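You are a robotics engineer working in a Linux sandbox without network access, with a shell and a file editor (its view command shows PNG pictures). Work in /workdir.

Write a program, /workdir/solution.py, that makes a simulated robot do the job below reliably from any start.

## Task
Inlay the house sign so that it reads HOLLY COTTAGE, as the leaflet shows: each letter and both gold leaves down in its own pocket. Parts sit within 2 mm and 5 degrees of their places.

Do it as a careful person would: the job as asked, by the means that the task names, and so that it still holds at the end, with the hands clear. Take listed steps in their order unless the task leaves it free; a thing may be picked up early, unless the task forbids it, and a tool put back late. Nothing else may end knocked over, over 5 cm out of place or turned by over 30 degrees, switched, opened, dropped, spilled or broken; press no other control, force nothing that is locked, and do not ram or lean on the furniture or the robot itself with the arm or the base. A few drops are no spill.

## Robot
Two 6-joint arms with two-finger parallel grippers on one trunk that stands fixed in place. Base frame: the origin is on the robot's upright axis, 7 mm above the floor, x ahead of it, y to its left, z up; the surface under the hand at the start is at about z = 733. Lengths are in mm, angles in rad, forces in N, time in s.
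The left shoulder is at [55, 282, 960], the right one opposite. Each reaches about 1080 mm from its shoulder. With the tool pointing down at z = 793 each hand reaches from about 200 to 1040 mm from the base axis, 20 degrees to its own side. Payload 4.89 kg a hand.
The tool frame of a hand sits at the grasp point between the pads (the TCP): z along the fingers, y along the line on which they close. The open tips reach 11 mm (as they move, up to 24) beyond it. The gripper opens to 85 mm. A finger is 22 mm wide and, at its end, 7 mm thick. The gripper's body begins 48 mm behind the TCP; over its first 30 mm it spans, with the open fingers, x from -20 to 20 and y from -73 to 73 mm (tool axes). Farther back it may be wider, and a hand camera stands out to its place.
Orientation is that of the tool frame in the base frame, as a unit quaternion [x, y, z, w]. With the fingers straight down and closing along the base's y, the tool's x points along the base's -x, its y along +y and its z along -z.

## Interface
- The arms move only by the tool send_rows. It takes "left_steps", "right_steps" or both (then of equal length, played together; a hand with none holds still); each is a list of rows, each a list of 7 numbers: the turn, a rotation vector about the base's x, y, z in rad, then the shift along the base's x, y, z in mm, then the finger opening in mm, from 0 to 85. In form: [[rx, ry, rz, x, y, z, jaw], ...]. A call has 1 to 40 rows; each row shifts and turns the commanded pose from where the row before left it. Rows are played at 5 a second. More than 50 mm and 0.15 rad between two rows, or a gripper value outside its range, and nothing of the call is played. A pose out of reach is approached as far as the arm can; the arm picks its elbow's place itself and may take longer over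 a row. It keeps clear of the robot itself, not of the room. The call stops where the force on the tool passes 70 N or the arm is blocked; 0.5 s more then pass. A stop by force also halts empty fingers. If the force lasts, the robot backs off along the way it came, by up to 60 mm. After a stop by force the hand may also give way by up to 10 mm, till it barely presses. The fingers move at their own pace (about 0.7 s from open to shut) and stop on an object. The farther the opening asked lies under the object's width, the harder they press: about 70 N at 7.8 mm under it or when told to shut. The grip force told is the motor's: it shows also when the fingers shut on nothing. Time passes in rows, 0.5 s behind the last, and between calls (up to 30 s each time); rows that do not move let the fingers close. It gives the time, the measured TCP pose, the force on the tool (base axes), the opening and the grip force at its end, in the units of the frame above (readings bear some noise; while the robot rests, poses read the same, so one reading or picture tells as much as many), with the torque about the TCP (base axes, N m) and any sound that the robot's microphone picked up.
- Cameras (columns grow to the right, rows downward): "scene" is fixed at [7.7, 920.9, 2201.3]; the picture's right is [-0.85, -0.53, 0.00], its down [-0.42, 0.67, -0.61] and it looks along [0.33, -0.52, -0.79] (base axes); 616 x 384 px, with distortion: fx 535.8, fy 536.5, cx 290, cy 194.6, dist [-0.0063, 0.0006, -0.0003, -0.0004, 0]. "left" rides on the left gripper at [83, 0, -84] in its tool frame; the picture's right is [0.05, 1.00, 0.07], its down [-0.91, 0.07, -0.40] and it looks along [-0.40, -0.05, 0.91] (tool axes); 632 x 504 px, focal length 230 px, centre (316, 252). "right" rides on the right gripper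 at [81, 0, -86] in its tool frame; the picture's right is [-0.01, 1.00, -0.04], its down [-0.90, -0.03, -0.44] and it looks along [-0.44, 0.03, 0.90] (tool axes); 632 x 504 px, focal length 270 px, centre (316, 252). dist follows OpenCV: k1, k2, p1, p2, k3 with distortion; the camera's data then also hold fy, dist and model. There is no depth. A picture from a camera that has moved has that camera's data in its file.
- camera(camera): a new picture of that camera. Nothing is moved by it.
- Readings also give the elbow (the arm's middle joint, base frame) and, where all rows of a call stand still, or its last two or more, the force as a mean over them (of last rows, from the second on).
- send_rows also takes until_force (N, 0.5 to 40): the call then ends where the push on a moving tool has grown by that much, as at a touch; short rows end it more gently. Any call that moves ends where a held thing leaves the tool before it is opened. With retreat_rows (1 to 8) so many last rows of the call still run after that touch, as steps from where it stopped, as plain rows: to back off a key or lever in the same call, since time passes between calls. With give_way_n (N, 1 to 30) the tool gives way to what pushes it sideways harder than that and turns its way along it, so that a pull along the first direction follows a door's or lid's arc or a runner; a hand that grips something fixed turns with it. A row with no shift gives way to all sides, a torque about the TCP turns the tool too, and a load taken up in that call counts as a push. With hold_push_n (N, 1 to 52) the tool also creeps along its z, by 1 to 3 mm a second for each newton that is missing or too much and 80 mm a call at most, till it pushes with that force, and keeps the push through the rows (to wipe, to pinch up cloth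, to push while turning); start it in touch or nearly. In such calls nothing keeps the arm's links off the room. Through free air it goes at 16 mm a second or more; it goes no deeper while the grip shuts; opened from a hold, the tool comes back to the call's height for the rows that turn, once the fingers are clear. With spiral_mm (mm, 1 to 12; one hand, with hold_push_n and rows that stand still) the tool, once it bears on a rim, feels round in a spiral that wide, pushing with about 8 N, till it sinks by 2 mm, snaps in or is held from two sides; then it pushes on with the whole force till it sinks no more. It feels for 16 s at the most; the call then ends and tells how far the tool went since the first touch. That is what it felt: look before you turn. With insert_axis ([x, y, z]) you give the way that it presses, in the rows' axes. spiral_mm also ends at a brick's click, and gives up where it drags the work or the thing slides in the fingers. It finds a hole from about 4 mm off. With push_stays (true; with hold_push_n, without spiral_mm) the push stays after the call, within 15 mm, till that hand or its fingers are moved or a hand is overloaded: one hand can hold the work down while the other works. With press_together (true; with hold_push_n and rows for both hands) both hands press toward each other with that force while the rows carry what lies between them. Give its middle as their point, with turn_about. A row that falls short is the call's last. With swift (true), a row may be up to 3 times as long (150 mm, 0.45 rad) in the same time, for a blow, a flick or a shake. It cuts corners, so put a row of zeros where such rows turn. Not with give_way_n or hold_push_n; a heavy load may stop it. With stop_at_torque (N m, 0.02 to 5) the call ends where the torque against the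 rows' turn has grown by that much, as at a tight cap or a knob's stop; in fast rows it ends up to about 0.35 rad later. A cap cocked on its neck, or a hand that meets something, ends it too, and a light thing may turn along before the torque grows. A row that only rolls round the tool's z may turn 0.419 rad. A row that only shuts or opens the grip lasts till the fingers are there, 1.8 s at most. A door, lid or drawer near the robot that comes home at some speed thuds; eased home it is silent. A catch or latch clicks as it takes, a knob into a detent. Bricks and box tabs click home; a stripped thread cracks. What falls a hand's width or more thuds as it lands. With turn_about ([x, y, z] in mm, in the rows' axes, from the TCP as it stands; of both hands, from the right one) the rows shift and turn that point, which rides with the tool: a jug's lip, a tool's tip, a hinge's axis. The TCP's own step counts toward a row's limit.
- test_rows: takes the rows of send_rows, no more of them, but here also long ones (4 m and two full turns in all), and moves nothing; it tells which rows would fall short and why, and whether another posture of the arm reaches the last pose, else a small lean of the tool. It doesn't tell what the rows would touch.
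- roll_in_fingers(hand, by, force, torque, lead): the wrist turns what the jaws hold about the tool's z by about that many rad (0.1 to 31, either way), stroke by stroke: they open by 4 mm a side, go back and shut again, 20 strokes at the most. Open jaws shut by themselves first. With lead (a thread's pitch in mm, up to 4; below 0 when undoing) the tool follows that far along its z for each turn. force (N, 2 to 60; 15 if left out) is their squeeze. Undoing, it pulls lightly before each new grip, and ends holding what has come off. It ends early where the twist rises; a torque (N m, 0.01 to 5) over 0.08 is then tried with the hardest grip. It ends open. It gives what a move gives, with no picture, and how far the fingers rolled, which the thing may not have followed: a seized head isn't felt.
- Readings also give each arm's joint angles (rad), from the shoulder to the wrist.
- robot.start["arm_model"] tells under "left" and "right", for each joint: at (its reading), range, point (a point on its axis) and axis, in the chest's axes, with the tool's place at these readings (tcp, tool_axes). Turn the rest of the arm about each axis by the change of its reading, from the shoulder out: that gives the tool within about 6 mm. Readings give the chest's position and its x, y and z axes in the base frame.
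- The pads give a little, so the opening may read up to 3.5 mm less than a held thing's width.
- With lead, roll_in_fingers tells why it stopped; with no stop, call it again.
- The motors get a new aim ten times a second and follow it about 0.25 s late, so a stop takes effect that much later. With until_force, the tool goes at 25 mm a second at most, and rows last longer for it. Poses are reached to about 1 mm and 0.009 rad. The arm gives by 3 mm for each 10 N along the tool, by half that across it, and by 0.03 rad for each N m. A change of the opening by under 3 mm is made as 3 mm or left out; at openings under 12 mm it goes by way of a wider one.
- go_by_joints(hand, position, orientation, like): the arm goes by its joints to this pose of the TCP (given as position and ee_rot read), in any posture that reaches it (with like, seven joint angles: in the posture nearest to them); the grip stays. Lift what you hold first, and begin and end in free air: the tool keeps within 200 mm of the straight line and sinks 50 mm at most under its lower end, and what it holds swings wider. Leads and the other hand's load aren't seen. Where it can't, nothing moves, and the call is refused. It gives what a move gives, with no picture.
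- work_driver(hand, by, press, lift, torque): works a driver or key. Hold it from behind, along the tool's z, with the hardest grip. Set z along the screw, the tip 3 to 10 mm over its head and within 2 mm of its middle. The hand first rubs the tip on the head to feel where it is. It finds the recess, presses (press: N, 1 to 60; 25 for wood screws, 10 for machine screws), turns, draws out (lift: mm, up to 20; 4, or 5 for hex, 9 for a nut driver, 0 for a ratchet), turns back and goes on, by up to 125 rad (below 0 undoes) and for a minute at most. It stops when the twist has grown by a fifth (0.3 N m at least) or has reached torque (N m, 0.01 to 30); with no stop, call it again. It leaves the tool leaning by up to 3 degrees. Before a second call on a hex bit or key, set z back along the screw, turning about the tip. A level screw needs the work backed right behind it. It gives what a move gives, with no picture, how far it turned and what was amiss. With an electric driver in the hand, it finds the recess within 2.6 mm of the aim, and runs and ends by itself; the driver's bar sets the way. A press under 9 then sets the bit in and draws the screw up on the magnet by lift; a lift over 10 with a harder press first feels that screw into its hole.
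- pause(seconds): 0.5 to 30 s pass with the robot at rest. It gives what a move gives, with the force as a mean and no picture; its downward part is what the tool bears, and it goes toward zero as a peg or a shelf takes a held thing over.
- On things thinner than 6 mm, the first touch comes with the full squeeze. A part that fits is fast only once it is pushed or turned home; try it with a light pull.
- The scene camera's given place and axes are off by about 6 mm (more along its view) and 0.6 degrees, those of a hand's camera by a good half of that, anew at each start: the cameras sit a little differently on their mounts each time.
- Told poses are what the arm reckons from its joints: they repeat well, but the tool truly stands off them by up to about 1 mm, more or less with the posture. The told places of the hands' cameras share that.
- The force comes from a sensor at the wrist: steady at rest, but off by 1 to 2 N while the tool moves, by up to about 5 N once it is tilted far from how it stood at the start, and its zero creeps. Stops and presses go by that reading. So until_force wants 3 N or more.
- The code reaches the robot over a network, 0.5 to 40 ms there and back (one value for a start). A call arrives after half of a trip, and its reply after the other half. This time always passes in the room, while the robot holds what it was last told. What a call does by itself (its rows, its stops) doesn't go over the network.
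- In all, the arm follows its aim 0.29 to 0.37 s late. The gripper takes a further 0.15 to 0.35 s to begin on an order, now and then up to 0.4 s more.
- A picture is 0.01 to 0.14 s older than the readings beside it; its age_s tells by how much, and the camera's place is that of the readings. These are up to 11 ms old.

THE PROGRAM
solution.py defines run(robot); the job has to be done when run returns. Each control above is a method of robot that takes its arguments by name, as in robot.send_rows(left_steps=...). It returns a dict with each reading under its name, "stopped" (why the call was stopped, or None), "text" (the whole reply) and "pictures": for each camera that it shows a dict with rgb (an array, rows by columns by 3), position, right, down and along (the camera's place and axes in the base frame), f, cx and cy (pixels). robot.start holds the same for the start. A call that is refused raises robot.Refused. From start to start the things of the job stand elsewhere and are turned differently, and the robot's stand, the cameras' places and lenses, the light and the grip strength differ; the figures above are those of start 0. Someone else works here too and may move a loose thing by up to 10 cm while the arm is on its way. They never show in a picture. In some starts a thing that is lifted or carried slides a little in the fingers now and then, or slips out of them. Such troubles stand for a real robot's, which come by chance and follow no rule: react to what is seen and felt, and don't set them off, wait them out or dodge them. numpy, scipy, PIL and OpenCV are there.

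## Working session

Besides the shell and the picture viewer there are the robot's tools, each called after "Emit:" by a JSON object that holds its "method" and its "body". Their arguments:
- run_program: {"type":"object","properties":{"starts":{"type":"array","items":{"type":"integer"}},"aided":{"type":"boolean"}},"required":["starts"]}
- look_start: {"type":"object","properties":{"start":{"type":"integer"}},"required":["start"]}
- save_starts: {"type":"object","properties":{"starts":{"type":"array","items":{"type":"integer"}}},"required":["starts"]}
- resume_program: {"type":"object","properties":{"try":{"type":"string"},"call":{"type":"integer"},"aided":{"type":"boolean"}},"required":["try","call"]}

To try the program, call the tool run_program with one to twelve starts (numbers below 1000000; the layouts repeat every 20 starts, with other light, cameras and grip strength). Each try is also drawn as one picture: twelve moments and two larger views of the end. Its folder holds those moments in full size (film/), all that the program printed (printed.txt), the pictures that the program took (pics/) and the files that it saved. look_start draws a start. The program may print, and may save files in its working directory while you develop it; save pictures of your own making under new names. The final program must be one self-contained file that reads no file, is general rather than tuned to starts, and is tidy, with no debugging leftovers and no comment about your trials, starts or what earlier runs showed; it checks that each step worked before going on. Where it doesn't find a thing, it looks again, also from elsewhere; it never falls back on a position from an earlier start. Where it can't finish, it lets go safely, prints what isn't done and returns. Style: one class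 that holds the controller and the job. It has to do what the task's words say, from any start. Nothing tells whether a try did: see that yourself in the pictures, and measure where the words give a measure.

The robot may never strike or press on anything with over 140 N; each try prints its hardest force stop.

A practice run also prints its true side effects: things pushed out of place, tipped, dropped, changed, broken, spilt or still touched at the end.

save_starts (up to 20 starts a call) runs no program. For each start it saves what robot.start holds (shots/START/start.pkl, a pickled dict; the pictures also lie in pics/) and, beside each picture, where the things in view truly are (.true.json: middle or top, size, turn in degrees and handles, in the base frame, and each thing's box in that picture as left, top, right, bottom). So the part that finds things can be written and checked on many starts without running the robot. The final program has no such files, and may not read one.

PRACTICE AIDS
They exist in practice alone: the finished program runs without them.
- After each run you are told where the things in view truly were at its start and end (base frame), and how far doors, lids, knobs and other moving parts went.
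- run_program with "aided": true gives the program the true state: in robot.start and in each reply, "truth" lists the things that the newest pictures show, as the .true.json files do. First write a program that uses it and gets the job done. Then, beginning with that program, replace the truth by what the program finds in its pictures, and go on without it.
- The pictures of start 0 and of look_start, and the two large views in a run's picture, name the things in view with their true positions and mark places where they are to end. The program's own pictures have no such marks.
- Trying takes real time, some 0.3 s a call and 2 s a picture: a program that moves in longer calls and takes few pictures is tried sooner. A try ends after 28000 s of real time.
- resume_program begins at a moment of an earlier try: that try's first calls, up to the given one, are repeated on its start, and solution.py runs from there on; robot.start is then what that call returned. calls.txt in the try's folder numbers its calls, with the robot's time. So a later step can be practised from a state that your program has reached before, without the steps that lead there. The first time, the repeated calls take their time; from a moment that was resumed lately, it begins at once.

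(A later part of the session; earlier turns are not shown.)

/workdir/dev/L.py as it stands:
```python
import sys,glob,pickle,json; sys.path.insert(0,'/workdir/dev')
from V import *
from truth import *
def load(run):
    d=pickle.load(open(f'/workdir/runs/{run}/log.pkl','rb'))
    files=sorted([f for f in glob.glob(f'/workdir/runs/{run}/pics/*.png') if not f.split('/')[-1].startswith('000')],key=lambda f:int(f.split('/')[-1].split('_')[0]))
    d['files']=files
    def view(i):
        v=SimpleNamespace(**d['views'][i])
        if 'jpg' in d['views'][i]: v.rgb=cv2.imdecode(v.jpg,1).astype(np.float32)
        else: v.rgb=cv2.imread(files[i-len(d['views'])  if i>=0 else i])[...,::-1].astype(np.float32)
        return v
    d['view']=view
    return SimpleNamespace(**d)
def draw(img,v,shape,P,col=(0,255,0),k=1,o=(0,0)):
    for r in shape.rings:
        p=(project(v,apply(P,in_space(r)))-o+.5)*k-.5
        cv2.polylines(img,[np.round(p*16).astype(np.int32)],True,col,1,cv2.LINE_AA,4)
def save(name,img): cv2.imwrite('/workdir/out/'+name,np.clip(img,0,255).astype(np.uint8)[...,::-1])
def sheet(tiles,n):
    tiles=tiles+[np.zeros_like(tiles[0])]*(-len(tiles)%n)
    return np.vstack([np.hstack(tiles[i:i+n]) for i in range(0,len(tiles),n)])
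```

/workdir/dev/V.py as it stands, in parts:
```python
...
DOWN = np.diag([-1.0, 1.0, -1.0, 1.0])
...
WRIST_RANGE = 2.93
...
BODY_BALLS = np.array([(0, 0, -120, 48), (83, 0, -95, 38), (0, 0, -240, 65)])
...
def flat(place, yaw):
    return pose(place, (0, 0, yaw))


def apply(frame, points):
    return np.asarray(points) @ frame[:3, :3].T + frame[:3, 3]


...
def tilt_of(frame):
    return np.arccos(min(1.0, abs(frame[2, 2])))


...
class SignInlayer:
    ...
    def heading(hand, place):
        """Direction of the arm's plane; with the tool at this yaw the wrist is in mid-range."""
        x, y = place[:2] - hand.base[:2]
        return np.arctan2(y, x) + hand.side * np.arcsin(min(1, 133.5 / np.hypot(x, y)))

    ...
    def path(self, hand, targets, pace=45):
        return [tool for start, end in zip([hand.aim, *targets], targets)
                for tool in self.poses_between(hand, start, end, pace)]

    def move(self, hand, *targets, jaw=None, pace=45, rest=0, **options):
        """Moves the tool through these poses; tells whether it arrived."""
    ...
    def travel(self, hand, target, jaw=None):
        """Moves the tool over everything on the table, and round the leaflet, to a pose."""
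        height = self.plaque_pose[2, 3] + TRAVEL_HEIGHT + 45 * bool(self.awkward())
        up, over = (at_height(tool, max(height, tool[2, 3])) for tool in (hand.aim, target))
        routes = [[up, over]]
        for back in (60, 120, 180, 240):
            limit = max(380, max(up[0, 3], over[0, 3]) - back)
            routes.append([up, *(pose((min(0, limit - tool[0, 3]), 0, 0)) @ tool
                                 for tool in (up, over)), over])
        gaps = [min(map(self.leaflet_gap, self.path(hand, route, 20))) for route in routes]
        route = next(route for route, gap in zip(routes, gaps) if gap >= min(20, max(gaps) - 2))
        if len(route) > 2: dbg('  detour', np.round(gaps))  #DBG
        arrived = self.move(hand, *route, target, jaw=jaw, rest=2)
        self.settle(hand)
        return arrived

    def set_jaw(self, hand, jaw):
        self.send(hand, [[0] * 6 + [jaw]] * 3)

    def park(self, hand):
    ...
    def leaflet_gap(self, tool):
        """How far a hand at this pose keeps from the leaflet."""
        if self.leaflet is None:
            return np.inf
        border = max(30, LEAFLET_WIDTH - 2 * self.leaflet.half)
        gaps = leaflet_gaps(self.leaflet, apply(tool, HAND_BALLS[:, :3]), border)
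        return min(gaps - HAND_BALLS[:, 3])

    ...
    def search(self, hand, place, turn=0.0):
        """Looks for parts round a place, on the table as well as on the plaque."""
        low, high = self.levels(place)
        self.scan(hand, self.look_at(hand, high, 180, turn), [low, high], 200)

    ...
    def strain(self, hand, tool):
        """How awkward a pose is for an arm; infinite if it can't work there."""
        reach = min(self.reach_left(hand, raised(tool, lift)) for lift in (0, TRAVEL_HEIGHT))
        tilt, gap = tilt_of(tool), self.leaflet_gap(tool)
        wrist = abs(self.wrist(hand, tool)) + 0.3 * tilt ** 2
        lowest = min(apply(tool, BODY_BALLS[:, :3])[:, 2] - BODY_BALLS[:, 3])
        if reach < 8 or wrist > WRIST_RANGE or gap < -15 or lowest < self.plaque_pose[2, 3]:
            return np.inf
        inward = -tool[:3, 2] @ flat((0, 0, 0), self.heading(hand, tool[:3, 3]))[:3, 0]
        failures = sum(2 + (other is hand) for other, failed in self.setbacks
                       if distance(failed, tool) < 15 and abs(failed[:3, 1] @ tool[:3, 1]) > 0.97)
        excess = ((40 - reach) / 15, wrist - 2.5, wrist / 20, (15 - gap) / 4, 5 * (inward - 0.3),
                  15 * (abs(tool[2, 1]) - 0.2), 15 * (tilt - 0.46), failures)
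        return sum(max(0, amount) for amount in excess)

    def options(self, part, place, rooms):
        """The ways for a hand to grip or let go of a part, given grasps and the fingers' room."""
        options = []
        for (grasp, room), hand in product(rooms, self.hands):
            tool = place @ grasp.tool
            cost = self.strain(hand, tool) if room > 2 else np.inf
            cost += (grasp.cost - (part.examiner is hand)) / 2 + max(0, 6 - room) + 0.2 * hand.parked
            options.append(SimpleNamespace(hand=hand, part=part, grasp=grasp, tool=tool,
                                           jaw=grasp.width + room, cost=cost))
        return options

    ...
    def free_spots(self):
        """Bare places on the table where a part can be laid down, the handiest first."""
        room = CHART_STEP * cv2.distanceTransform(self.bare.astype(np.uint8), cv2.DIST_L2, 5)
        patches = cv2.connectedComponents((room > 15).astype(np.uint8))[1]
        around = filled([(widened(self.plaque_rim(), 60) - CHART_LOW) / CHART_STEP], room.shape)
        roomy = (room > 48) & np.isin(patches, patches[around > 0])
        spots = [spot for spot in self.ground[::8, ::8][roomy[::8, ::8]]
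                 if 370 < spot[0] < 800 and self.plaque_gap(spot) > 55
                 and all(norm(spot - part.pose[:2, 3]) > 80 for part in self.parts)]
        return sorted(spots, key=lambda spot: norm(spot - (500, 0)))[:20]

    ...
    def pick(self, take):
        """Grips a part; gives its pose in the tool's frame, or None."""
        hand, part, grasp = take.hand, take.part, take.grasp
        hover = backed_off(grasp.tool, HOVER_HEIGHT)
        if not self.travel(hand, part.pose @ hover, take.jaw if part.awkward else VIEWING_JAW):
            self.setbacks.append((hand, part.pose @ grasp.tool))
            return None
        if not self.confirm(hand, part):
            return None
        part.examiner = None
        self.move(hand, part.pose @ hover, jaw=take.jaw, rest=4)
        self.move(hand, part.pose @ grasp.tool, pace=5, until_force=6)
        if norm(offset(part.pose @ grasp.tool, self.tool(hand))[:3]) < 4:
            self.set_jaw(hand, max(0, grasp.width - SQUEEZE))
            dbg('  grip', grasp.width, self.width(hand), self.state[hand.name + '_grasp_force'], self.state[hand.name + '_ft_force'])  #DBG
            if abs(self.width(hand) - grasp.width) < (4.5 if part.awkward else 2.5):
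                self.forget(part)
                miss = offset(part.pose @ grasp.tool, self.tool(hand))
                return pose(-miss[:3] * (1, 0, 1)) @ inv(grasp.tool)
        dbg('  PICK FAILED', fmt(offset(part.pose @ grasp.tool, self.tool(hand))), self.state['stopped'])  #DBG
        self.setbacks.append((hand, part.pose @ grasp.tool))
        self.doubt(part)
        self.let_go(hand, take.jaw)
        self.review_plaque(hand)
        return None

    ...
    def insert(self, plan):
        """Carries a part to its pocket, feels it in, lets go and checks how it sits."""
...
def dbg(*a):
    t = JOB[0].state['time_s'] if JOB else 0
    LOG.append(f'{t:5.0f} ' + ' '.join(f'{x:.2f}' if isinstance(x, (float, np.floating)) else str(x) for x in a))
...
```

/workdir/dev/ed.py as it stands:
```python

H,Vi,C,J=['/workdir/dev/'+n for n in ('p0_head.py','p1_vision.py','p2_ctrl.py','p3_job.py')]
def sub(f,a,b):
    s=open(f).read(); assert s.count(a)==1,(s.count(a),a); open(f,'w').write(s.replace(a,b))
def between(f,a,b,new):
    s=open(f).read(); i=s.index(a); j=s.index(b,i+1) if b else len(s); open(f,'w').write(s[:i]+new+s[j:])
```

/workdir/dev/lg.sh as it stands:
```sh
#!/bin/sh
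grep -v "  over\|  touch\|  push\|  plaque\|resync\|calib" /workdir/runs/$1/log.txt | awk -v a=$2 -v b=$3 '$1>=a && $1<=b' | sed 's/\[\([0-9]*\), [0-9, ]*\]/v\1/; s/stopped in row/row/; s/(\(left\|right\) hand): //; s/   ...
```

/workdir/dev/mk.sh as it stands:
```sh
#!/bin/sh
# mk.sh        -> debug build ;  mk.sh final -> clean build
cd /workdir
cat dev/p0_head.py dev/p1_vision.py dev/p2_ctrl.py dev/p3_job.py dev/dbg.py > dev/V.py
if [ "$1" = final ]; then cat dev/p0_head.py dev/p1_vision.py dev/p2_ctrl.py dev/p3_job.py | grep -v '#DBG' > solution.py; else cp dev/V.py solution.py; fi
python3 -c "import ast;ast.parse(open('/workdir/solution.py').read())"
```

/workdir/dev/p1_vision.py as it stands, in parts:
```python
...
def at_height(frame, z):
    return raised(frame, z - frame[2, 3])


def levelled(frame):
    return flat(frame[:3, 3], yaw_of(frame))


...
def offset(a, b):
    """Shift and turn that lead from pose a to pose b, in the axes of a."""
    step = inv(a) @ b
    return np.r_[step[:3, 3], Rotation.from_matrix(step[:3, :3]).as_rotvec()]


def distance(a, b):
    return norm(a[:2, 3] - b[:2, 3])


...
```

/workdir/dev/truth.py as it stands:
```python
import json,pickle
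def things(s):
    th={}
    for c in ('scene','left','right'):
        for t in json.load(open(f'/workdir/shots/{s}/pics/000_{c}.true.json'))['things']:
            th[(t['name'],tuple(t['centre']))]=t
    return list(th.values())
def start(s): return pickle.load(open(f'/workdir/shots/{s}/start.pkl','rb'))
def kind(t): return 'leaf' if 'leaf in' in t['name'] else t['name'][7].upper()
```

```bash
cd /workdir; sh dev/mk.sh; cat > dev/t_feas.py <<'E'
from L import *
import re
out=pickle.load(open('/workdir/runs/018_start122/feas.pkl','rb'))
rows=[]
for name,tool,s,n,txt,wr,reach,head in out:
    if txt is None: continue
    side=1 if name=='left' else -1
    W=apply(tool,(0,0,-242)); m=re.search(r'\(row (\d+): ([^;]*);',str(txt))
    inward=-tool[:3,2]@flat((0,0,0),head)[:3,0]; lat=tool[:3,2]@flat((0,0,0),head)[:3,1]*side
    rows.append((m.group(2)[:38] if m else str(txt)[:60], int(W[0]), f"W({W[0]:.0f},{W[1]*side:.0f}) T({tool[0,3]:.0f},{tool[1,3]*side:.0f}) tilt {np.degrees(tilt_of(tool)):.0f} in {inward:.2f} lat {lat:.2f} wr {wr*side:.1f} reach {reach:.0f} row {int(m.group(1))-n if m else 0}"))
for r in sorted(rows): print(r[0],r[2])
E
cd dev; python3 t_feas.py
```

```text
joint 3 at its end (1 is at the should W(711,-196) T(644,-90) tilt 31 in 0.46 lat 0.23 wr 1.7 reach 11 row 0
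joint 3 at its end (1 is at the should W(925,286) T(746,239) tilt 50 in 0.72 lat -0.25 wr -1.3 reach 10 row -1
joint 6 at its end (1 is at the should W(365,416) T(424,298) tilt 33 in -0.23 lat -0.50 wr -2.8 reach 622 row -3
joint 6 at its end (1 is at the should W(376,225) T(351,380) tilt 40 in -0.11 lat 0.64 wr 2.6 reach 541 row -3
joint 6 at its end (1 is at the should W(451,502) T(491,394) tilt 28 in -0.05 lat -0.47 wr -2.7 reach 523 row -1
the arm would meet the other arm W(177,-336) T(393,-313) tilt 64 in -0.42 lat 0.79 wr -2.5 reach 97 row -6
the arm would meet the other arm W(192,-193) T(379,-106) tilt 58 in -0.27 lat 0.81 wr -2.4 reach 247 row -3
the arm would meet the other arm W(203,-298) T(393,-389) tilt 60 in -0.73 lat 0.48 wr -1.4 reach 136 row -4
the arm would meet the other arm W(205,-273) T(367,-344) tilt 47 in -0.60 lat 0.42 wr -1.5 reach 184 row -4
the arm would meet the other arm W(212,-287) T(422,-237) tilt 63 in -0.39 lat 0.80 wr -2.5 reach 141 row -5
the arm would meet the other arm W(217,-209) T(343,-32) tilt 64 in 0.13 lat 0.89 wr -2.5 reach 214 row -3
the arm would meet the other arm W(218,-405) T(349,-354) tilt 36 in -0.08 lat 0.58 wr -0.4 reach 64 row -4
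the arm would meet the other arm W(230,-283) T(381,-318) tilt 40 in -0.46 lat 0.44 wr 2.2 reach 178 row -3
the arm would meet the other arm W(247,-252) T(358,-162) tilt 36 in -0.00 lat 0.59 wr -2.6 reach 208 row -2
the arm would meet the other arm W(249,-409) T(388,-490) tilt 42 in -0.56 lat 0.35 wr -2.5 reach 47 row -5
the arm would meet the other arm W(251,-316) T(419,-228) tilt 52 in -0.16 lat 0.77 wr -2.6 reach 124 row -4
the arm would meet the other arm W(253,-374) T(396,-329) tilt 38 in -0.17 lat 0.60 wr -1.5 reach 84 row -4
the arm would meet the other arm W(257,-273) T(349,-205) tilt 28 in 0.00 lat 0.48 wr 2.5 reach 192 row -2
the arm would meet the other arm W(260,-423) T(391,-460) tilt 34 in -0.39 lat 0.40 wr -1.7 reach 38 row -4
the arm would meet the other arm W(268,-375) T(402,-350) tilt 34 in -0.22 lat 0.52 wr 2.7 reach 84 row -3
the arm would meet the other arm W(288,-245) T(485,-245) tilt 54 in -0.55 lat 0.60 wr -2.2 reach 177 row -1
the arm would meet the other arm W(291,-331) T(425,-433) tilt 44 in -0.65 lat 0.25 wr 1.8 reach 109 row -3
the arm would meet the other arm W(294,-382) T(344,-454) tilt 21 in -0.36 lat 0.05 wr -0.8 reach 81 row -3
the arm would meet the other arm W(299,-360) T(382,-472) tilt 35 in -0.57 lat 0.09 wr -2.5 reach 89 row -3
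the arm would meet the other arm W(301,-432) T(445,-407) tilt 37 in -0.24 lat 0.55 wr -0.5 reach 17 row -3
the arm would meet the other arm W(302,-300) T(471,-337) tilt 46 in -0.55 lat 0.46 wr -1.8 reach 134 row -2
the arm would meet the other arm W(306,-344) T(360,-291) tilt 18 in 0.06 lat 0.31 wr -0.5 reach 115 row -1
the arm would meet the other arm W(308,-396) T(363,-360) tilt 16 in 0.01 lat 0.27 wr 2.2 reach 66 row -2
the arm would meet the other arm W(311,-366) T(450,-300) tilt 40 in -0.14 lat 0.62 wr -0.4 reach 75 row -2
the arm would meet the other arm W(311,-389) T(358,-388) tilt 11 in -0.09 lat 0.17 wr 2.8 reach 73 row -2
the arm would meet the other arm W(311,-403) T(447,-516) tilt 47 in -0.68 lat 0.26 wr -1.6 reach 29 row -3
the arm would meet the other arm W(312,-363) T(349,-403) tilt 13 in -0.22 lat 0.06 wr -1.9 reach 97 row -2
the arm would meet the other arm W(315,-443) T(356,-374) tilt 19 in 0.16 lat 0.29 wr -0.2 reach 16 row -2
the arm would meet the other arm W(317,-401) T(451,-469) tilt 38 in -0.53 lat 0.33 wr 1.8 reach 40 row -3
the arm would meet the other arm W(320,-342) T(487,-297) tilt 46 in -0.30 lat 0.65 wr -0.3 reach 88 row -1
the arm would meet the other arm W(324,-388) T(391,-502) tilt 33 in -0.55 lat 0.03 wr -2.4 reach 56 row -2
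the arm would meet the other arm W(350,-439) T(348,-464) tilt 6 in -0.09 lat -0.05 wr 2.3 reach 13 row -3
the arm would meet the robot's body W(146,245) T(360,210) tilt 64 in -0.89 lat 0.07 wr -1.9 reach 678 row -4
the arm would meet the robot's body W(147,74) T(346,14) tilt 59 in -0.79 lat 0.33 wr 2.1 reach 522 row -2
the arm would meet the robot's body W(151,54) T(342,21) tilt 53 in -0.70 lat 0.39 wr 2.7 reach 514 row -2
the arm would meet the robot's body W(173,97) T(346,24) tilt 51 in -0.75 lat 0.21 wr -2.1 reach 555 row -2
the arm would meet the robot's body W(193,390) T(348,453) tilt 44 in -0.68 lat -0.14 wr 1.4 reach 761 row -5
the arm would meet the robot's body W(200,277) T(343,308) tilt 37 in -0.60 lat 0.08 wr 2.5 reach 742 row -4
the arm would meet the robot's body W(217,364) T(431,366) tilt 62 in -0.86 lat -0.18 wr 2.3 reach 710 row -5
the arm would meet the robot's body W(218,375) T(431,409) tilt 63 in -0.88 lat -0.16 wr -1.9 reach 709 row -4
the arm would meet the robot's body W(219,130) T(342,-48) tilt 64 in -0.88 lat -0.16 wr 2.2 reach 537 row -2
the arm would meet the robot's body W(221,528) T(430,480) tilt 63 in -0.65 lat -0.61 wr 1.4 reach 682 row -6
the arm would meet the robot's body W(231,281) T(426,300) tilt 54 in -0.81 lat 0.05 wr -1.3 reach 682 row -3
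the arm would meet the robot's body W(235,397) T(376,260) tilt 54 in -0.63 lat -0.51 wr 1.4 reach 731 row -4
the arm would meet the robot's body W(237,457) T(367,296) tilt 59 in -0.51 lat -0.68 wr 1.4 reach 709 row -5
the arm would meet the robot's body W(245,245) T(351,279) tilt 27 in -0.43 lat 0.15 wr 0.2 reach 682 row -2
the arm would meet the robot's body W(262,484) T(400,383) tilt 45 in -0.43 lat -0.56 wr 2.7 reach 714 row -5
the arm would meet the robot's body W(264,463) T(367,449) tilt 26 in -0.34 lat -0.27 wr -1.1 reach 740 row -3
the arm would meet the robot's body W(266,264) T(370,187) tilt 32 in -0.50 lat -0.18 wr 0.4 reach 675 row -3
the arm would meet the robot's body W(266,396) T(380,427) tilt 29 in -0.48 lat -0.09 wr 1.9 reach 740 row -4
the arm would meet the robot's body W(267,357) T(354,448) tilt 31 in -0.51 lat 0.13 wr 1.7 reach 727 row -4
the arm would meet the robot's body W(268,360) T(374,386) tilt 27 in -0.45 lat -0.04 wr 1.8 reach 729 row -3
the arm would meet the robot's body W(268,452) T(369,267) tilt 60 in -0.46 lat -0.74 wr 1.7 reach 673 row -4
the arm would meet the robot's body W(270,114) T(481,144) tilt 62 in -0.79 lat 0.39 wr -1.5 reach 501 row -1
the arm would meet the robot's body W(273,488) T(385,428) tilt 32 in -0.31 lat -0.43 wr 2.0 reach 717 row -4
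the arm would meet the robot's body W(275,583) T(456,498) tilt 56 in -0.47 lat -0.68 wr 1.4 reach 623 row -4
the arm would meet the robot's body W(277,352) T(415,481) tilt 52 in -0.77 lat 0.16 wr -2.0 reach 681 row -3
the arm would meet the robot's body W(279,421) T(386,386) tilt 28 in -0.38 lat -0.27 wr 2.0 reach 726 row -3
the arm would meet the robot's body W(279,331) T(446,207) tilt 59 in -0.77 lat -0.37 wr -2.6 reach 650 row -3
the arm would meet the robot's body W(284,257) T(438,387) tilt 57 in -0.76 lat 0.35 wr 2.0 reach 613 row -2
the arm would meet the robot's body W(286,444) T(362,328) tilt 35 in -0.25 lat -0.52 wr 0.8 reach 710 row -3
the arm would meet the robot's body W(287,569) T(379,413) tilt 49 in -0.09 lat -0.75 wr 2.2 reach 636 row -2
the arm would meet the robot's body W(288,248) T(477,168) tilt 58 in -0.84 lat -0.11 wr 2.0 reach 600 row -1
the arm would meet the robot's body W(294,363) T(509,389) tilt 63 in -0.89 lat -0.10 wr -2.3 reach 631 row -3
the arm would meet the robot's body W(299,353) T(448,466) tilt 51 in -0.76 lat 0.14 wr 1.5 reach 659 row -2
the arm would meet the robot's body W(301,233) T(374,26) tilt 65 in -0.75 lat -0.51 wr 1.2 reach 559 row -1
the arm would meet the robot's body W(302,454) T(420,313) tilt 50 in -0.44 lat -0.62 wr 2.2 reach 665 row -4
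the arm would meet the robot's body W(304,468) T(456,395) tilt 44 in -0.52 lat -0.47 wr -2.6 reach 671 row -4
the arm would meet the robot's body W(305,493) T(440,507) tilt 34 in -0.50 lat -0.25 wr -1.2 reach 677 row -3
the arm would meet the robot's body W(306,404) T(427,306) tilt 40 in -0.48 lat -0.43 wr 2.8 reach 680 row -3
the arm would meet the robot's body W(310,426) T(463,332) tilt 48 in -0.58 lat -0.46 wr 1.0 reach 663 row -3
the arm would meet the robot's body W(318,470) T(365,300) tilt 47 in -0.16 lat -0.71 wr 2.6 reach 651 row -2
the arm would meet the robot's body W(324,389) T(341,252) tilt 35 in -0.14 lat -0.55 wr 1.5 reach 665 row -2
the arm would meet the robot's body W(333,401) T(405,450) tilt 21 in -0.36 lat 0.04 wr -1.6 reach 664 row -2
the arm would meet the robot's body W(339,495) T(437,481) tilt 24 in -0.32 lat -0.25 wr 2.5 reach 646 row -1
```

```bash
cd /workdir/dev; cat > /tmp/e.py <<'E'
import sys; sys.path.insert(0,'/workdir/dev')
from ed import *
between(J,'''        tilt, gap = tilt_of(tool), self.leaflet_gap(tool)''','''    def options(''','''        tilt, gap = tilt_of(tool), self.leaflet_gap(tool)
        outward, aside, _ = tool[:3, 2] @ flat((0, 0, 0), self.heading(hand, tool[:3, 3]))[:3, :3]
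        wrist = abs(self.wrist(hand, tool)) + 0.3 * tilt ** 2 + 0.4 * abs(aside)
        body = apply(tool, BODY_BALLS[:, :3])
        lowest, from_trunk = min(body[:, 2] - BODY_BALLS[:, 3]), body[-1, 0]
        if (reach < 8 or wrist > WRIST_RANGE or gap < -15 or lowest < self.plaque_pose[2, 3]
                or from_trunk < 270 + 60 * tilt):
            return np.inf
        failures = sum((3 + (other is hand)) * (failed[:3, 1] @ tool[:3, 1]) ** 8
                       for other, failed in self.setbacks if distance(failed, tool) < 25)
        excess = ((40 - reach) / 15, wrist - 2.5, wrist / 20, (15 - gap) / 4, 5 * (-outward - 0.3),
                  (370 - from_trunk) / 4, 15 * (abs(tool[2, 1]) - 0.2), 15 * (tilt - 0.46), failures)
        return sum(max(0, amount) for amount in excess)

''')
sub(J,'''        self.move(hand, part.pose @ grasp.tool, pace=5, until_force=6)
        if norm(offset(part.pose @ grasp.tool, self.tool(hand))[:3]) < 4:
''','''        arrived = self.move(hand, part.pose @ grasp.tool, pace=5, until_force=6)
        short = norm(offset(part.pose @ grasp.tool, self.tool(hand))[:3])
        if not arrived: dbg('  SHORT', short)  #DBG
        if short < (4 if arrived or part.awkward else 2):
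''')
sub(J,"if 370 < spot[0] < 800","if 390 < spot[0] < 800")
sub(C,'''        arrived = self.move(hand, *route, target, jaw=jaw, rest=2)
''','''        arrived = self.move(hand, *route, target, jaw=jaw, rest=2)
        if not arrived and not self.state["stopped"] and tilt_of(hand.aim) > 0.1:
            # A leaning wrist that is caught near the robot itself comes free when it is upright.
            dbg('  UNSTICK')  #DBG
            upright = at_height(levelled(hand.aim @ DOWN) @ DOWN, max(height, hand.aim[2, 3]))
            arrived = self.move(hand, upright, *route[1:], target, jaw=jaw, rest=2)
''')
E
python3 /tmp/e.py; cd ..; sh dev/mk.sh; grep -n "def distance" -A4 dev/p1_vision.py; grep -n "def levelled" -A5 dev/p1_vision.py;  grep -n "def yaw_of" -A6 dev/p1_vision.py; sh dev/lg.sh 016_start116 1060 1110 220; echo;  sh dev/lg.sh 016_start118 150 185 220; echo; sh dev/lg.sh 016_start118 215 280 220
```

```text
54:def distance(a, b):
55-    return norm(a[:2, 3] - b[:2, 3])
56-
57-
58-def cheapest(options):
32:def levelled(frame):
33-    return flat(frame[:3, 3], yaw_of(frame))
34-
35-
36-def yaw_of(frame):
37-    return np.arctan2(frame[1, 0] - frame[0, 1], frame[0, 0] + frame[1, 1])
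36:def yaw_of(frame):
37-    return np.arctan2(frame[1, 0] - frame[0, 1], frame[0, 0] + frame[1, 1])
38-
39-
40-def tilt_of(frame):
41-    return np.arccos(min(1.0, abs(frame[2, 2])))
42-
 1070 seat [ 0.16 -0.11 0. -0. -0. -0.67] 0.98 0.99 1
 1070 == leaf
 1070 plan right leaf [ 913. -258.] insert 0.48 tilt 0 rest 0 room 8 g 0.00
 1080 scan 123 leaf(913,-258,22|0.98,0.87)
 1080 plan right leaf [ 913. -258.] insert -0.92 tilt 1 rest 0 room 8 g 0.00
 1083 measure 124 [-0.01 -0.54 0.54 -0.03 0.14 -0.02] tilt 0.90 h 7.00 0.28 [0.58 0.51]
 1083 MEASURE FAILED
 1083 plan right leaf [ 913. -258.] insert 0.08 tilt 1 rest 0 room 8 g 0.00
 1085 scan 125 leaf(843,-248,21|0.99,0.82)
 1085 plan right leaf [ 843. -248.] insert 0.08 tilt 1 rest 0 room 8 g 0.00
 1087 scan 126 leaf(843,-248,22|0.99,0.88)
 1087 plan right leaf [ 843. -248.] insert -0.92 tilt 1 rest 0 room 8 g 0.00
 1090 measure 127 [-0.23 -0.45 -0.56 0.2 -1.13 0. ] tilt 0.23 h 5.72 0.98 [0.98 0.84]
 1095 grip 25.99 26.00 34.00 [0.0, -0.3, 0.3]
 1100 held 128 [ 0.09 -0.06 -0. -0.01 -0.01 -0.22] 0.83 26.00

 160 seat [ 0.02 -0.2 0. -0. -0. 0.17] 0.95 0.97 1
 160 == O
 160 plan left O [500. 266.] insert 0.12 tilt 1 rest 0 room 8 g 0.00
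 163 scan 22 O(500,266,15|0.98,0.93) T(559,283,16|0.99,0.81)
 163 plan left O [500. 266.] insert -0.88 tilt 1 rest 0 room 8 g 0.00
 166 measure 23 [-0.03 -0.87 0.01 0.18 0.17 0.08] tilt 0.90 h -0.08 0.25 [0.55]
 166 MEASURE FAILED
 166 plan left O [500. 266.] insert 0.12 tilt 1 rest 0 room 8 g 0.00
 168 scan 24 O(505,212,15|0.97,0.94) T(558,283,17|0.88,0.58)
 168 plan left O [505. 212.] insert 0.13 tilt 1 rest 0 room 8 g 0.00
 171 scan 25 O(505,212,15|0.97,0.91) T(559,282,16|0.97,0.79)
 171 plan left O [505. 212.] insert -0.87 tilt 1 rest 0 room 8 g 0.00
 174 measure 26 [ 0. 0.09 -0.14 -0.04 -0.42 -0.1 ] tilt 0.40 h -0.52 0.96 [0.96]
 179 grip 42.09 41.90 81.50 [-0.7, 0.6, 1.0]
 185 held 27 [ 0.17 0.36 0. 0. -0.01 -0.93] 0.70 41.90

 222 testdrop L [ 605.64 -156.49 826.92] 51.83
 222 LOST L [ 605.38 -156.49 826.64] 66.00 
 227 scan 31 Y(583,-313,16|0.97,0.77) L(660,-196,17|0.98,0.74) E(790,-253,21|0.91,0.78)
 227 MIRRORED L
 227 plan left L [ 660. -196.] lay_down 44.43 tilt 55 rest 96 room 14 g 21.30
 250 hunt 0 L 45 v32 [ 660.7 -196. 7.5] tilt 179 0.68 elsewhere 0.37
 250 plan left L [ 661. -196.] lay_down 44.34 tilt 56 rest 96 room 14 g 21.30
 278 PICK FAILED [ 1.49 0.69 -10.88 -0.28 0.2 -0.57] row 6 the force on the tool changed by as much as was asked; the commanded pose now lies on the row's line, as far along as the tool got
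```

```bash
cd /workdir; sed -n 1,440p dev/p1_vision.py
```

```text
# ---------------------------------------------------------------------------------- geometry

def pose(place=(0, 0, 0), turn=(0, 0, 0)):
    result = np.eye(4)
    result[:3, :3] = cv2.Rodrigues(np.array(turn, float))[0]
    result[:3, 3] = place
    return result


def flat(place, yaw):
    return pose(place, (0, 0, yaw))


def apply(frame, points):
    return np.asarray(points) @ frame[:3, :3].T + frame[:3, 3]


def raised(frame, height):
    return pose((0, 0, height)) @ frame


def backed_off(tool, way):
    return tool @ pose((0, 0, -way))


def at_height(frame, z):
    return raised(frame, z - frame[2, 3])


def levelled(frame):
    return flat(frame[:3, 3], yaw_of(frame))


def yaw_of(frame):
    return np.arctan2(frame[1, 0] - frame[0, 1], frame[0, 0] + frame[1, 1])


def tilt_of(frame):
    return np.arccos(min(1.0, abs(frame[2, 2])))


def wrap(angle):
    return (angle + np.pi) % (2 * np.pi) - np.pi


def offset(a, b):
    """Shift and turn that lead from pose a to pose b, in the axes of a."""
    step = inv(a) @ b
    return np.r_[step[:3, 3], Rotation.from_matrix(step[:3, :3]).as_rotvec()]


def distance(a, b):
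    return norm(a[:2, 3] - b[:2, 3])


def cheapest(options):
    return min(options, key=lambda option: option.cost, default=None)


def in_space(xy, z=0.0):
    return np.concatenate([xy, np.full(xy.shape[:-1] + (1,), z)], -1)


def grid(low, high, step):
    return np.stack(np.meshgrid(np.arange(low[0], high[0] + step / 2, step),
                                np.arange(low[1], high[1] + step / 2, step)), -1)


def sides(ring):
    """Directions, lengths and outward normals of a polygon's sides."""
    along = np.roll(ring, -1, 0) - ring
    length = norm(along, axis=1)
    along = along / length[:, None]
    return along, length, np.c_[along[:, 1], -along[:, 0]]


def widened(ring, by):
    after = sides(ring)[2]
    before = np.roll(after, 1, 0)
    return ring + by * (after + before) / (1 + (after * before).sum(1))[:, None]


def along_outline(rings, step, trim=1.0):
    """Evenly spaced points of an outline with their normals, leaving out sharp corners."""
    points, normals = [], []
    for ring in rings:
        along, length, outward = sides(ring)
        run = np.r_[0, np.cumsum(length)]
        at = np.linspace(0, run[-1], int(run[-1] / step), endpoint=False) + step / 2
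        sharp = (along * np.roll(along, 1, 0)).sum(1) < 0.75
        at = at[(abs(at[:, None] - run[np.r_[sharp, sharp[0]]]) >= trim).all(1)]
        side = np.searchsorted(run, at) - 1
        points.append(ring[side] + along[side] * (at - run[side])[:, None])
        normals.append(outward[side])
    return in_space(np.concatenate(points)), in_space(np.concatenate(normals))


def filled(rings, shape):
    """Mask of polygons that are given in pixels."""
    rings = [np.round(np.clip(ring, -1e4, 1e4) * 16).astype(np.int32) for ring in rings]
    return cv2.fillPoly(np.zeros(shape, np.uint8), rings, 1, shift=4)


def part_shape(kind, scale, mirrored=False):
    rings = [np.array([pair.split(",") for pair in ring.split()], float) * scale
             for ring in OUTLINES[kind].split("|")]
    if mirrored:
        rings = [ring[::-1] * (-1, 1) for ring in rings]
    points, normals = along_outline(rings, 1.0)
    solid = filled([(ring + 30) * 2 for ring in rings], (121, 121))
    face, area = (grid((-30, -30), (30, 30), 1.5)[mask[::3, ::3] > 0]
                  for mask in (cv2.erode(solid, np.ones((11, 11))), solid))
    thickness = PART_THICKNESS * scale
    body = np.vstack([in_space(area, z) for z in np.linspace(0, -thickness, 9)])
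    return SimpleNamespace(kind=kind, scale=scale, mirrored=mirrored, thickness=thickness,
                           rings=rings, solid=solid, points=points, normals=normals, body=body,
                           rim=along_outline(rings[:1], 0.5, 0)[0], face=in_space(face))


def back_of(shape):
    """The frame of a part's back in the frame of its face."""
    return pose((0, 0, -shape.thickness), (0, np.pi, 0))


def covers(shape, points):
    """Which points of a two-dimensional array lie within a part's outline."""
    return sample(shape.solid, (points[..., :2] + 30) * 2) > 0


def plaque_shape(scale):
    x = np.linspace(171.9, -171.9, 61)
    line = np.vstack([[(-171.9, -87.17), (171.9, -87.17)], np.c_[x, 86.96 - 8.037e-4 * x * x]])
    pockets = []
    for step, row in enumerate(STEPS):
        for kind, x, y, degrees in row:
            place = flat((x * scale, y * scale, 0), np.radians(degrees))
            shape = part_shape(kind, scale)
            rings = [apply(place, in_space(widened(ring, POCKET_PLAY * scale)))[:, :2]
                     for ring in shape.rings]
            pockets.append(SimpleNamespace(kind=kind, step=step, pose=place, shape=shape,
                                           rings=rings, filled=False))
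    return SimpleNamespace(scale=scale, pockets=pockets, line=along_outline([line * scale], 3, 6),
                           rim=widened(line, PLAQUE_MARGIN) * scale,
                           edges=along_outline([r for p in pockets for r in p.rings], 2, 1.5))


def tip_length(jaw):
    """How far the fingertips reach beyond the TCP at this opening."""
    return np.sqrt(57.15 ** 2 - (jaw / 2 - 5.5) ** 2) - 32.4


def laid_down(shape, tool, tilt):
    """Pose of a held part on a table at the origin, with its face tilted by so much from up."""
    hanging = DOWN @ inv(tool)
    axis = np.cross(hanging[:3, 2], (0, 0, 1))
    turn = (np.arctan2(norm(axis), hanging[2, 2]) - tilt) * axis / (norm(axis) + 1e-9)
    attitude = pose(turn=turn) @ hanging
    body = apply(attitude, shape.body)
    return pose(-np.r_[body[:, :2].mean(0), body[:, 2].min()]) @ attitude


def both_ways(shape, tips, stance, width, cost, tilt):
    """A grasp with the camera on either side; stance leads from the fingertips up the fingers."""
    tools = [tips @ stance @ pose((0, 0, tip_length(width))) @ way
             for way in (DOWN, DOWN @ HALF_TURN)]
    rest = laid_down(shape, tools[0], tilt)
    return [SimpleNamespace(tool=tool, tips=tips, width=width, cost=cost, rest=rest)
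            for tool in tools]


def rim_grasps(shape, depth, leans, surcharge=0, from_back=False, tilt=0):
    """The ways to hold a part by its rim, each with the tool's pose in the part's frame."""
    grasps = []
    for degrees, shift, cost in GRASPS[shape.kind]:
        line = flat((0, 0, 0), np.radians(degrees)) @ pose((shift * shape.scale, 0, 0))
        if from_back:
            line = line @ back_of(shape)
        rim = apply(inv(line), shape.rim)
        between = rim[abs(rim[:, 0]) < FINGER_WIDTH / 2, 1]
        width = np.ptp(between)
        tips = line @ pose((0, between.min() + width / 2, -depth))
        for lean in np.radians(leans):
            corner = FINGER_WIDTH / 2 * np.sin(lean)
            stance = pose((-corner, 0, abs(corner)), (0, lean, 0))
            grasps += both_ways(shape, tips, stance, width, cost + surcharge + 18 * abs(lean), tilt)
    return grasps


def face_grasps(shape):
    """The ways to hold a part by its two faces, from where it can be tipped over face up."""
    grasps = []
    for angle in np.radians(np.arange(0, 360, 7.5)):
        line = flat((0, 0, -shape.thickness / 2), angle) @ pose(turn=(np.pi / 2, 0, 0))
        across, _, up = apply(inv(line), shape.body).T
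        level = max(up.max() - 14, up.min() + 17)
        shifts = np.arange(-20, 21)
        share = (abs(across[up > level, None] - shifts) < FINGER_WIDTH / 2 - 2).sum(0) / len(up)
        best = np.argmax(share - 0.001 * abs(shifts - across.mean()))
        # A part that is set down on one corner sags out of the fingers as they open.
        sag = abs(up[across > across.mean()].min() - up[across < across.mean()].min())
        grasps += both_ways(shape, line @ pose((shifts[best], 0, level)), np.eye(4),
                            shape.thickness, 4 + 2 * sag + 1 / (share[best] + 0.01), TIPPING_TILT)
    return grasps


def inlaying_grasps(shape):
    """Grasps that leave the lower part free to go into the pocket."""
    return rim_grasps(shape, shape.thickness - POCKET_DEPTH * shape.scale - TIPS_OVER_PLAQUE, LEANS)


def righting_grasps(shape):
    """Grasps for a part in any attitude: a part on its face is first stood on its edge."""
    return (rim_grasps(shape, shape.thickness / 2, LEANS) + rim_grasps(shape, 3.5, [0], 16)
            + rim_grasps(shape, shape.thickness - 3.5, (55, -55), 3, from_back=True, tilt=1.68)
            + face_grasps(shape))


def pinch_grasps(part):
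    """Makeshift grasps from straight above and across any direction, for a hemmed-in part."""
    body = apply(part.pose, part.shape.body)
    top = np.r_[body[:, :2].mean(0), body[:, 2].max()]
    grasps = []
    for yaw, depth, shift in product(np.radians(np.arange(0, 180, 15)), (11, 4), (0, 7, -7)):
        line = flat(top, yaw) @ pose((shift, 0, -depth))
        across, along, up = apply(inv(line), body).T
        between = along[(up > 0) & (abs(across) < FINGER_WIDTH / 2)]
        if len(between):
            width = np.ptp(between) + 1
            tips = inv(part.pose) @ line @ pose((0, (between.min() + between.max()) / 2, 0))
            grasps += both_ways(part.shape, tips, np.eye(4), width,
                                55 + width / 4 - depth + abs(shift) / 2,
                                np.arccos(np.clip(part.pose[2, 2], -1, 1)))
    return grasps


def slid_out(tool):
    """Where a hand that lies on its side goes to let a part tip over off its lower finger."""
    return pose(in_space(-44 * abs(tool[2, 1]) * tool[:2, 2])) @ tool


def finger_points(jaw):
    """Points on the fingers and their links at this opening, in the tool's frame."""
    back, out = np.transpose(FINGER_PROFILE)
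    return np.vstack([np.c_[np.full(len(out), x), side * (jaw / 2 + out), tip_length(jaw) - back]
                      for x in np.linspace(-1, 1, 7) * (FINGER_WIDTH / 2 + 1.5) for side in (1, -1)])


def free_play(tool, width, heights):
    """How far each finger can open from this width before one of them meets the relief."""
    if tool[2, 2] > -0.53:
        return 0
    fingers = apply(tool, [finger_points(width + 2 * play) for play in range(15)])
    return np.cumprod((fingers[..., 2] > heights(fingers) + 1).all(1)).sum() - 1


def finger_room(place, grasp, obstacles):
    """The play that the more hemmed-in finger has beside a part at this place."""
    near = apply(inv(place @ grasp.tips), obstacles)
    in_line = (abs(near[:, 0]) < FINGER_WIDTH / 2 + 1.5) & (near[:, 2] > -1.5)
    beside = abs(near[in_line, 1]) - grasp.width / 2
    return np.min(beside[beside > -1], initial=np.inf) - FINGER_THICKNESS


# ---------------------------------------------------------------------------------- pictures

def told_pose(picture):
    result = pose(picture["position"])
    axes = np.stack([picture["right"], picture["down"], picture["along"]], 1)
    result[:3, :3] = Rotation.from_matrix(axes).as_matrix()
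    return result


def make_view(picture, correction=np.eye(4), tool=None, jaw=0.0):
    told = told_pose(picture)
    return SimpleNamespace(rgb=picture["rgb"].astype(np.float32), told=told, tool=tool, jaw=jaw,
                           pose=told @ correction, f=picture["f"],
                           centre=np.array([picture["cx"], picture["cy"]]) - 0.5)


def project(view, points):
    seen = (points - view.pose[:3, 3]) @ view.pose[:3, :3]
    return seen[..., :2] / np.maximum(seen[..., 2:], 1) * view.f + view.centre


def unproject(view, pixels, z):
    rays = in_space((pixels - view.centre) / view.f, 1.0) @ view.pose[:3, :3].T
    return view.pose[:3, 3] + rays * ((z - view.pose[2, 3]) / np.minimum(rays[..., 2:], -1e-3))


def sample(image, pixels):
    return cv2.remap(image, pixels.astype(np.float32), None, cv2.INTER_LINEAR,
                     borderMode=cv2.BORDER_REPLICATE)


def hues(colours):
    """Logarithms of red and of blue over green."""
    colours = np.log(colours + 3)
    return colours[..., ::2] - colours[..., 1:2]


def hue_at(view, points):
    return np.median(hues(sample(view.rgb, project(view, points)[None])[0]), 0)


def suits(kind, hue, gloss=0.0):
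    """Whether hues, counted from that of the wood in the pockets, are those of such a part."""
    low, high = GOLD if kind == LEAF else CREAM
    return ((low < hue) & (hue - (0, gloss) < high)).all(-1)


def along_sight(view, frame, rise):
    """Shifts a frame along the line of sight till it has risen by so much."""
    ray = frame[:3, 3] - view.pose[:3, 3]
    return pose(ray * rise / ray[2]) @ frame


def reconciled(view, point, other, other_point):
    """A view shifted by up to 2 mm, so that its line of sight to a point meets that of another."""
    across = np.cross(point - view.pose[:3, 3], other_point - other.pose[:3, 3])
    across /= norm(across)
    view = copy(view)
    view.pose = pose(across * np.clip(across @ (other_point - point), -2, 2)) @ view.pose
    return view


def in_sight(view, points):
    """Which points are inside the picture and not behind the camera's own gripper."""
    pixels = project(view, points)
    free = ((pixels > 4) & (pixels < np.array(view.rgb.shape[1::-1]) - 5)).all(-1)
    if view.tool is None:
        return free
    eye = apply(inv(view.tool), view.pose[:3, 3])
    rays = apply(inv(view.tool), points) - eye
    for x in (13, 0, -13):
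        share = (x - eye[0]) / np.minimum(rays[..., 0], -1e-6)
        aside = abs(eye[1] + share * rays[..., 1]) - view.jaw / 2
        behind = tip_length(view.jaw) - eye[2] - share * rays[..., 2]
        finger = (behind > -2) & (aside > -2.5) & (aside < 10 + 0.5 * behind)
        free &= ~((share < 1) & (finger | (behind > 38)))
    return free


def silhouettes(view, parts, margin):
    """Mask of the pixels that these parts may cover."""
    mask = np.zeros(view.rgb.shape[:2], np.uint8)
    for part in parts:
        top = in_space(part.shape.rings[0])
        corners = apply(part.pose, np.vstack([top, top - (0, 0, part.shape.thickness)]))
        hull = cv2.convexHull(project(view, corners).astype(np.float32))[:, 0]
        mask |= filled([hull], mask.shape)
    return cv2.dilate(mask, np.ones((2 * margin + 1,) * 2, np.uint8))


def tangents(normals):
    return np.cross((0, 0, 1), normals)


def cross_sections(view, frame, points, directions, steps):
    """Pixels and picture normals of points on edges, and the colours across the edges."""
    pixels = project(view, apply(frame, points))
    along = project(view, apply(frame, points + 0.1 * directions)) - pixels
    along /= norm(along, axis=1)[:, None] + 1e-12
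    across = np.c_[-along[:, 1], along[:, 0]]
    line = pixels[:, None] + across[:, None] * steps[:, None]
    colours = sum(sample(view.rgb, line + along[:, None] * k) for k in (-0.8, 0, 0.8)) / 3
    return pixels, across, colours


def slope(sections):
    return 2 * gaussian_filter1d(sections, 1.2, axis=1, order=1, mode="nearest")


def nearest_peaks(response, steps, reach, ample):
    """Place and weight of the clear peak nearest to the middle of each cross section."""
    response = np.maximum(response, 0)
    peak = (response >= np.roll(response, 1, 1)) & (response > np.roll(response, -1, 1))
    weight = (peak & (abs(steps) <= reach)) * response / (response + ample)
    best = (weight * np.exp(-0.5 * (steps / reach) ** 2)).argmax(1).clip(1, len(steps) - 2)
    rows = np.arange(len(best))
    a, b, c = (response[rows, best + k] for k in (-1, 0, 1))
    place = steps[best] + np.clip(0.25 * (a - c) / np.minimum(a - 2 * b + c, -1e-9), -1, 1)
    return place, weight[rows, best]


def align(frame, sightings, prior, spread, tolerance, swell=1e-3):
    """Moves a frame till its outline points lie on the edges found for them.

    A sighting is (view, points, edge pixels, edge normals, weights).  The frame is held to the
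    prior pose within spread; the whole outline may look wider or thinner by about swell pixels.
    """
    spread = np.r_[spread, swell] * 2
    grown = 0.0
    for _ in range(3):
        slopes, misses = [], []
        for view, points, edges, across, _ in sightings:
            to_camera = inv(view.pose) @ frame
            seen = apply(to_camera, points)
            depth = np.maximum(seen[:, 2:], 1)
            ray = seen[:, :2] / depth
            pull = np.c_[across, -(across * ray).sum(1)] * view.f / depth @ to_camera[:3, :3]
            slopes.append(np.c_[pull, np.cross(points, pull), np.ones(len(points))])
            misses.append(((ray * view.f + view.centre - edges) * across).sum(1) + grown)
        miss = np.concatenate(misses)
        weight = np.concatenate([s[4] for s in sightings]) / (1 + (miss / tolerance) ** 2)
        system = np.vstack([np.vstack(slopes) * weight[:, None], np.diag(1 / spread)])
        wanted = np.r_[miss * weight, np.r_[offset(prior, frame), grown] / spread]
        step = -np.linalg.solve(system.T @ system, system.T @ wanted)
        frame, grown = frame @ pose(step[:3], step[3:6]), grown + step[6]
    return frame, miss


# ---------------------------------------------------------------------------------- the plaque

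def fit_plaque(view, plaque, guess, spread, reaches=(6, 4, 2.5, 1.5), covered=()):
    """Pose of the plaque from its gold line and open pockets, and the share of them found."""
    cover = silhouettes(view, covered, 4)

    def usable(points, normals):
        world = apply(frame, points)
        keep = in_sight(view, world) & (sample(cover, project(view, world)[None])[0] == 0)
        return points[keep], normals[keep]

    frame = guess
    for reach in reaches:
        steps = np.arange(-reach - 3, reach + 3.1, 0.5)
        (line, outward), (rims, normals) = usable(*plaque.line), usable(*plaque.edges)
        if len(line) < 10:
            return guess, 0.0
        half, along = outward * GOLD_LINE_WIDTH * plaque.scale / 2, tangents(outward)
        pixels, across, middle = cross_sections(view, frame, line, along, steps)
        rise, fall = (slope(cross_sections(view, frame, line + side, along, steps)[2][..., 0])
                      for side in (-half, half))
        ridge = np.sqrt(rise.clip(0) * (-fall).clip(0)) / (middle[..., 0].mean(1)[:, None] + 10)
        place, weight = nearest_peaks(ridge, steps, reach, 0.1)
        sightings = [(view, line, pixels + across * place[:, None], across, weight)]
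        if len(rims):
            pixels, across, colours = cross_sections(view, frame, rims, tangents(normals), steps)
            red, green = colours[..., 0], colours[..., 1]
```

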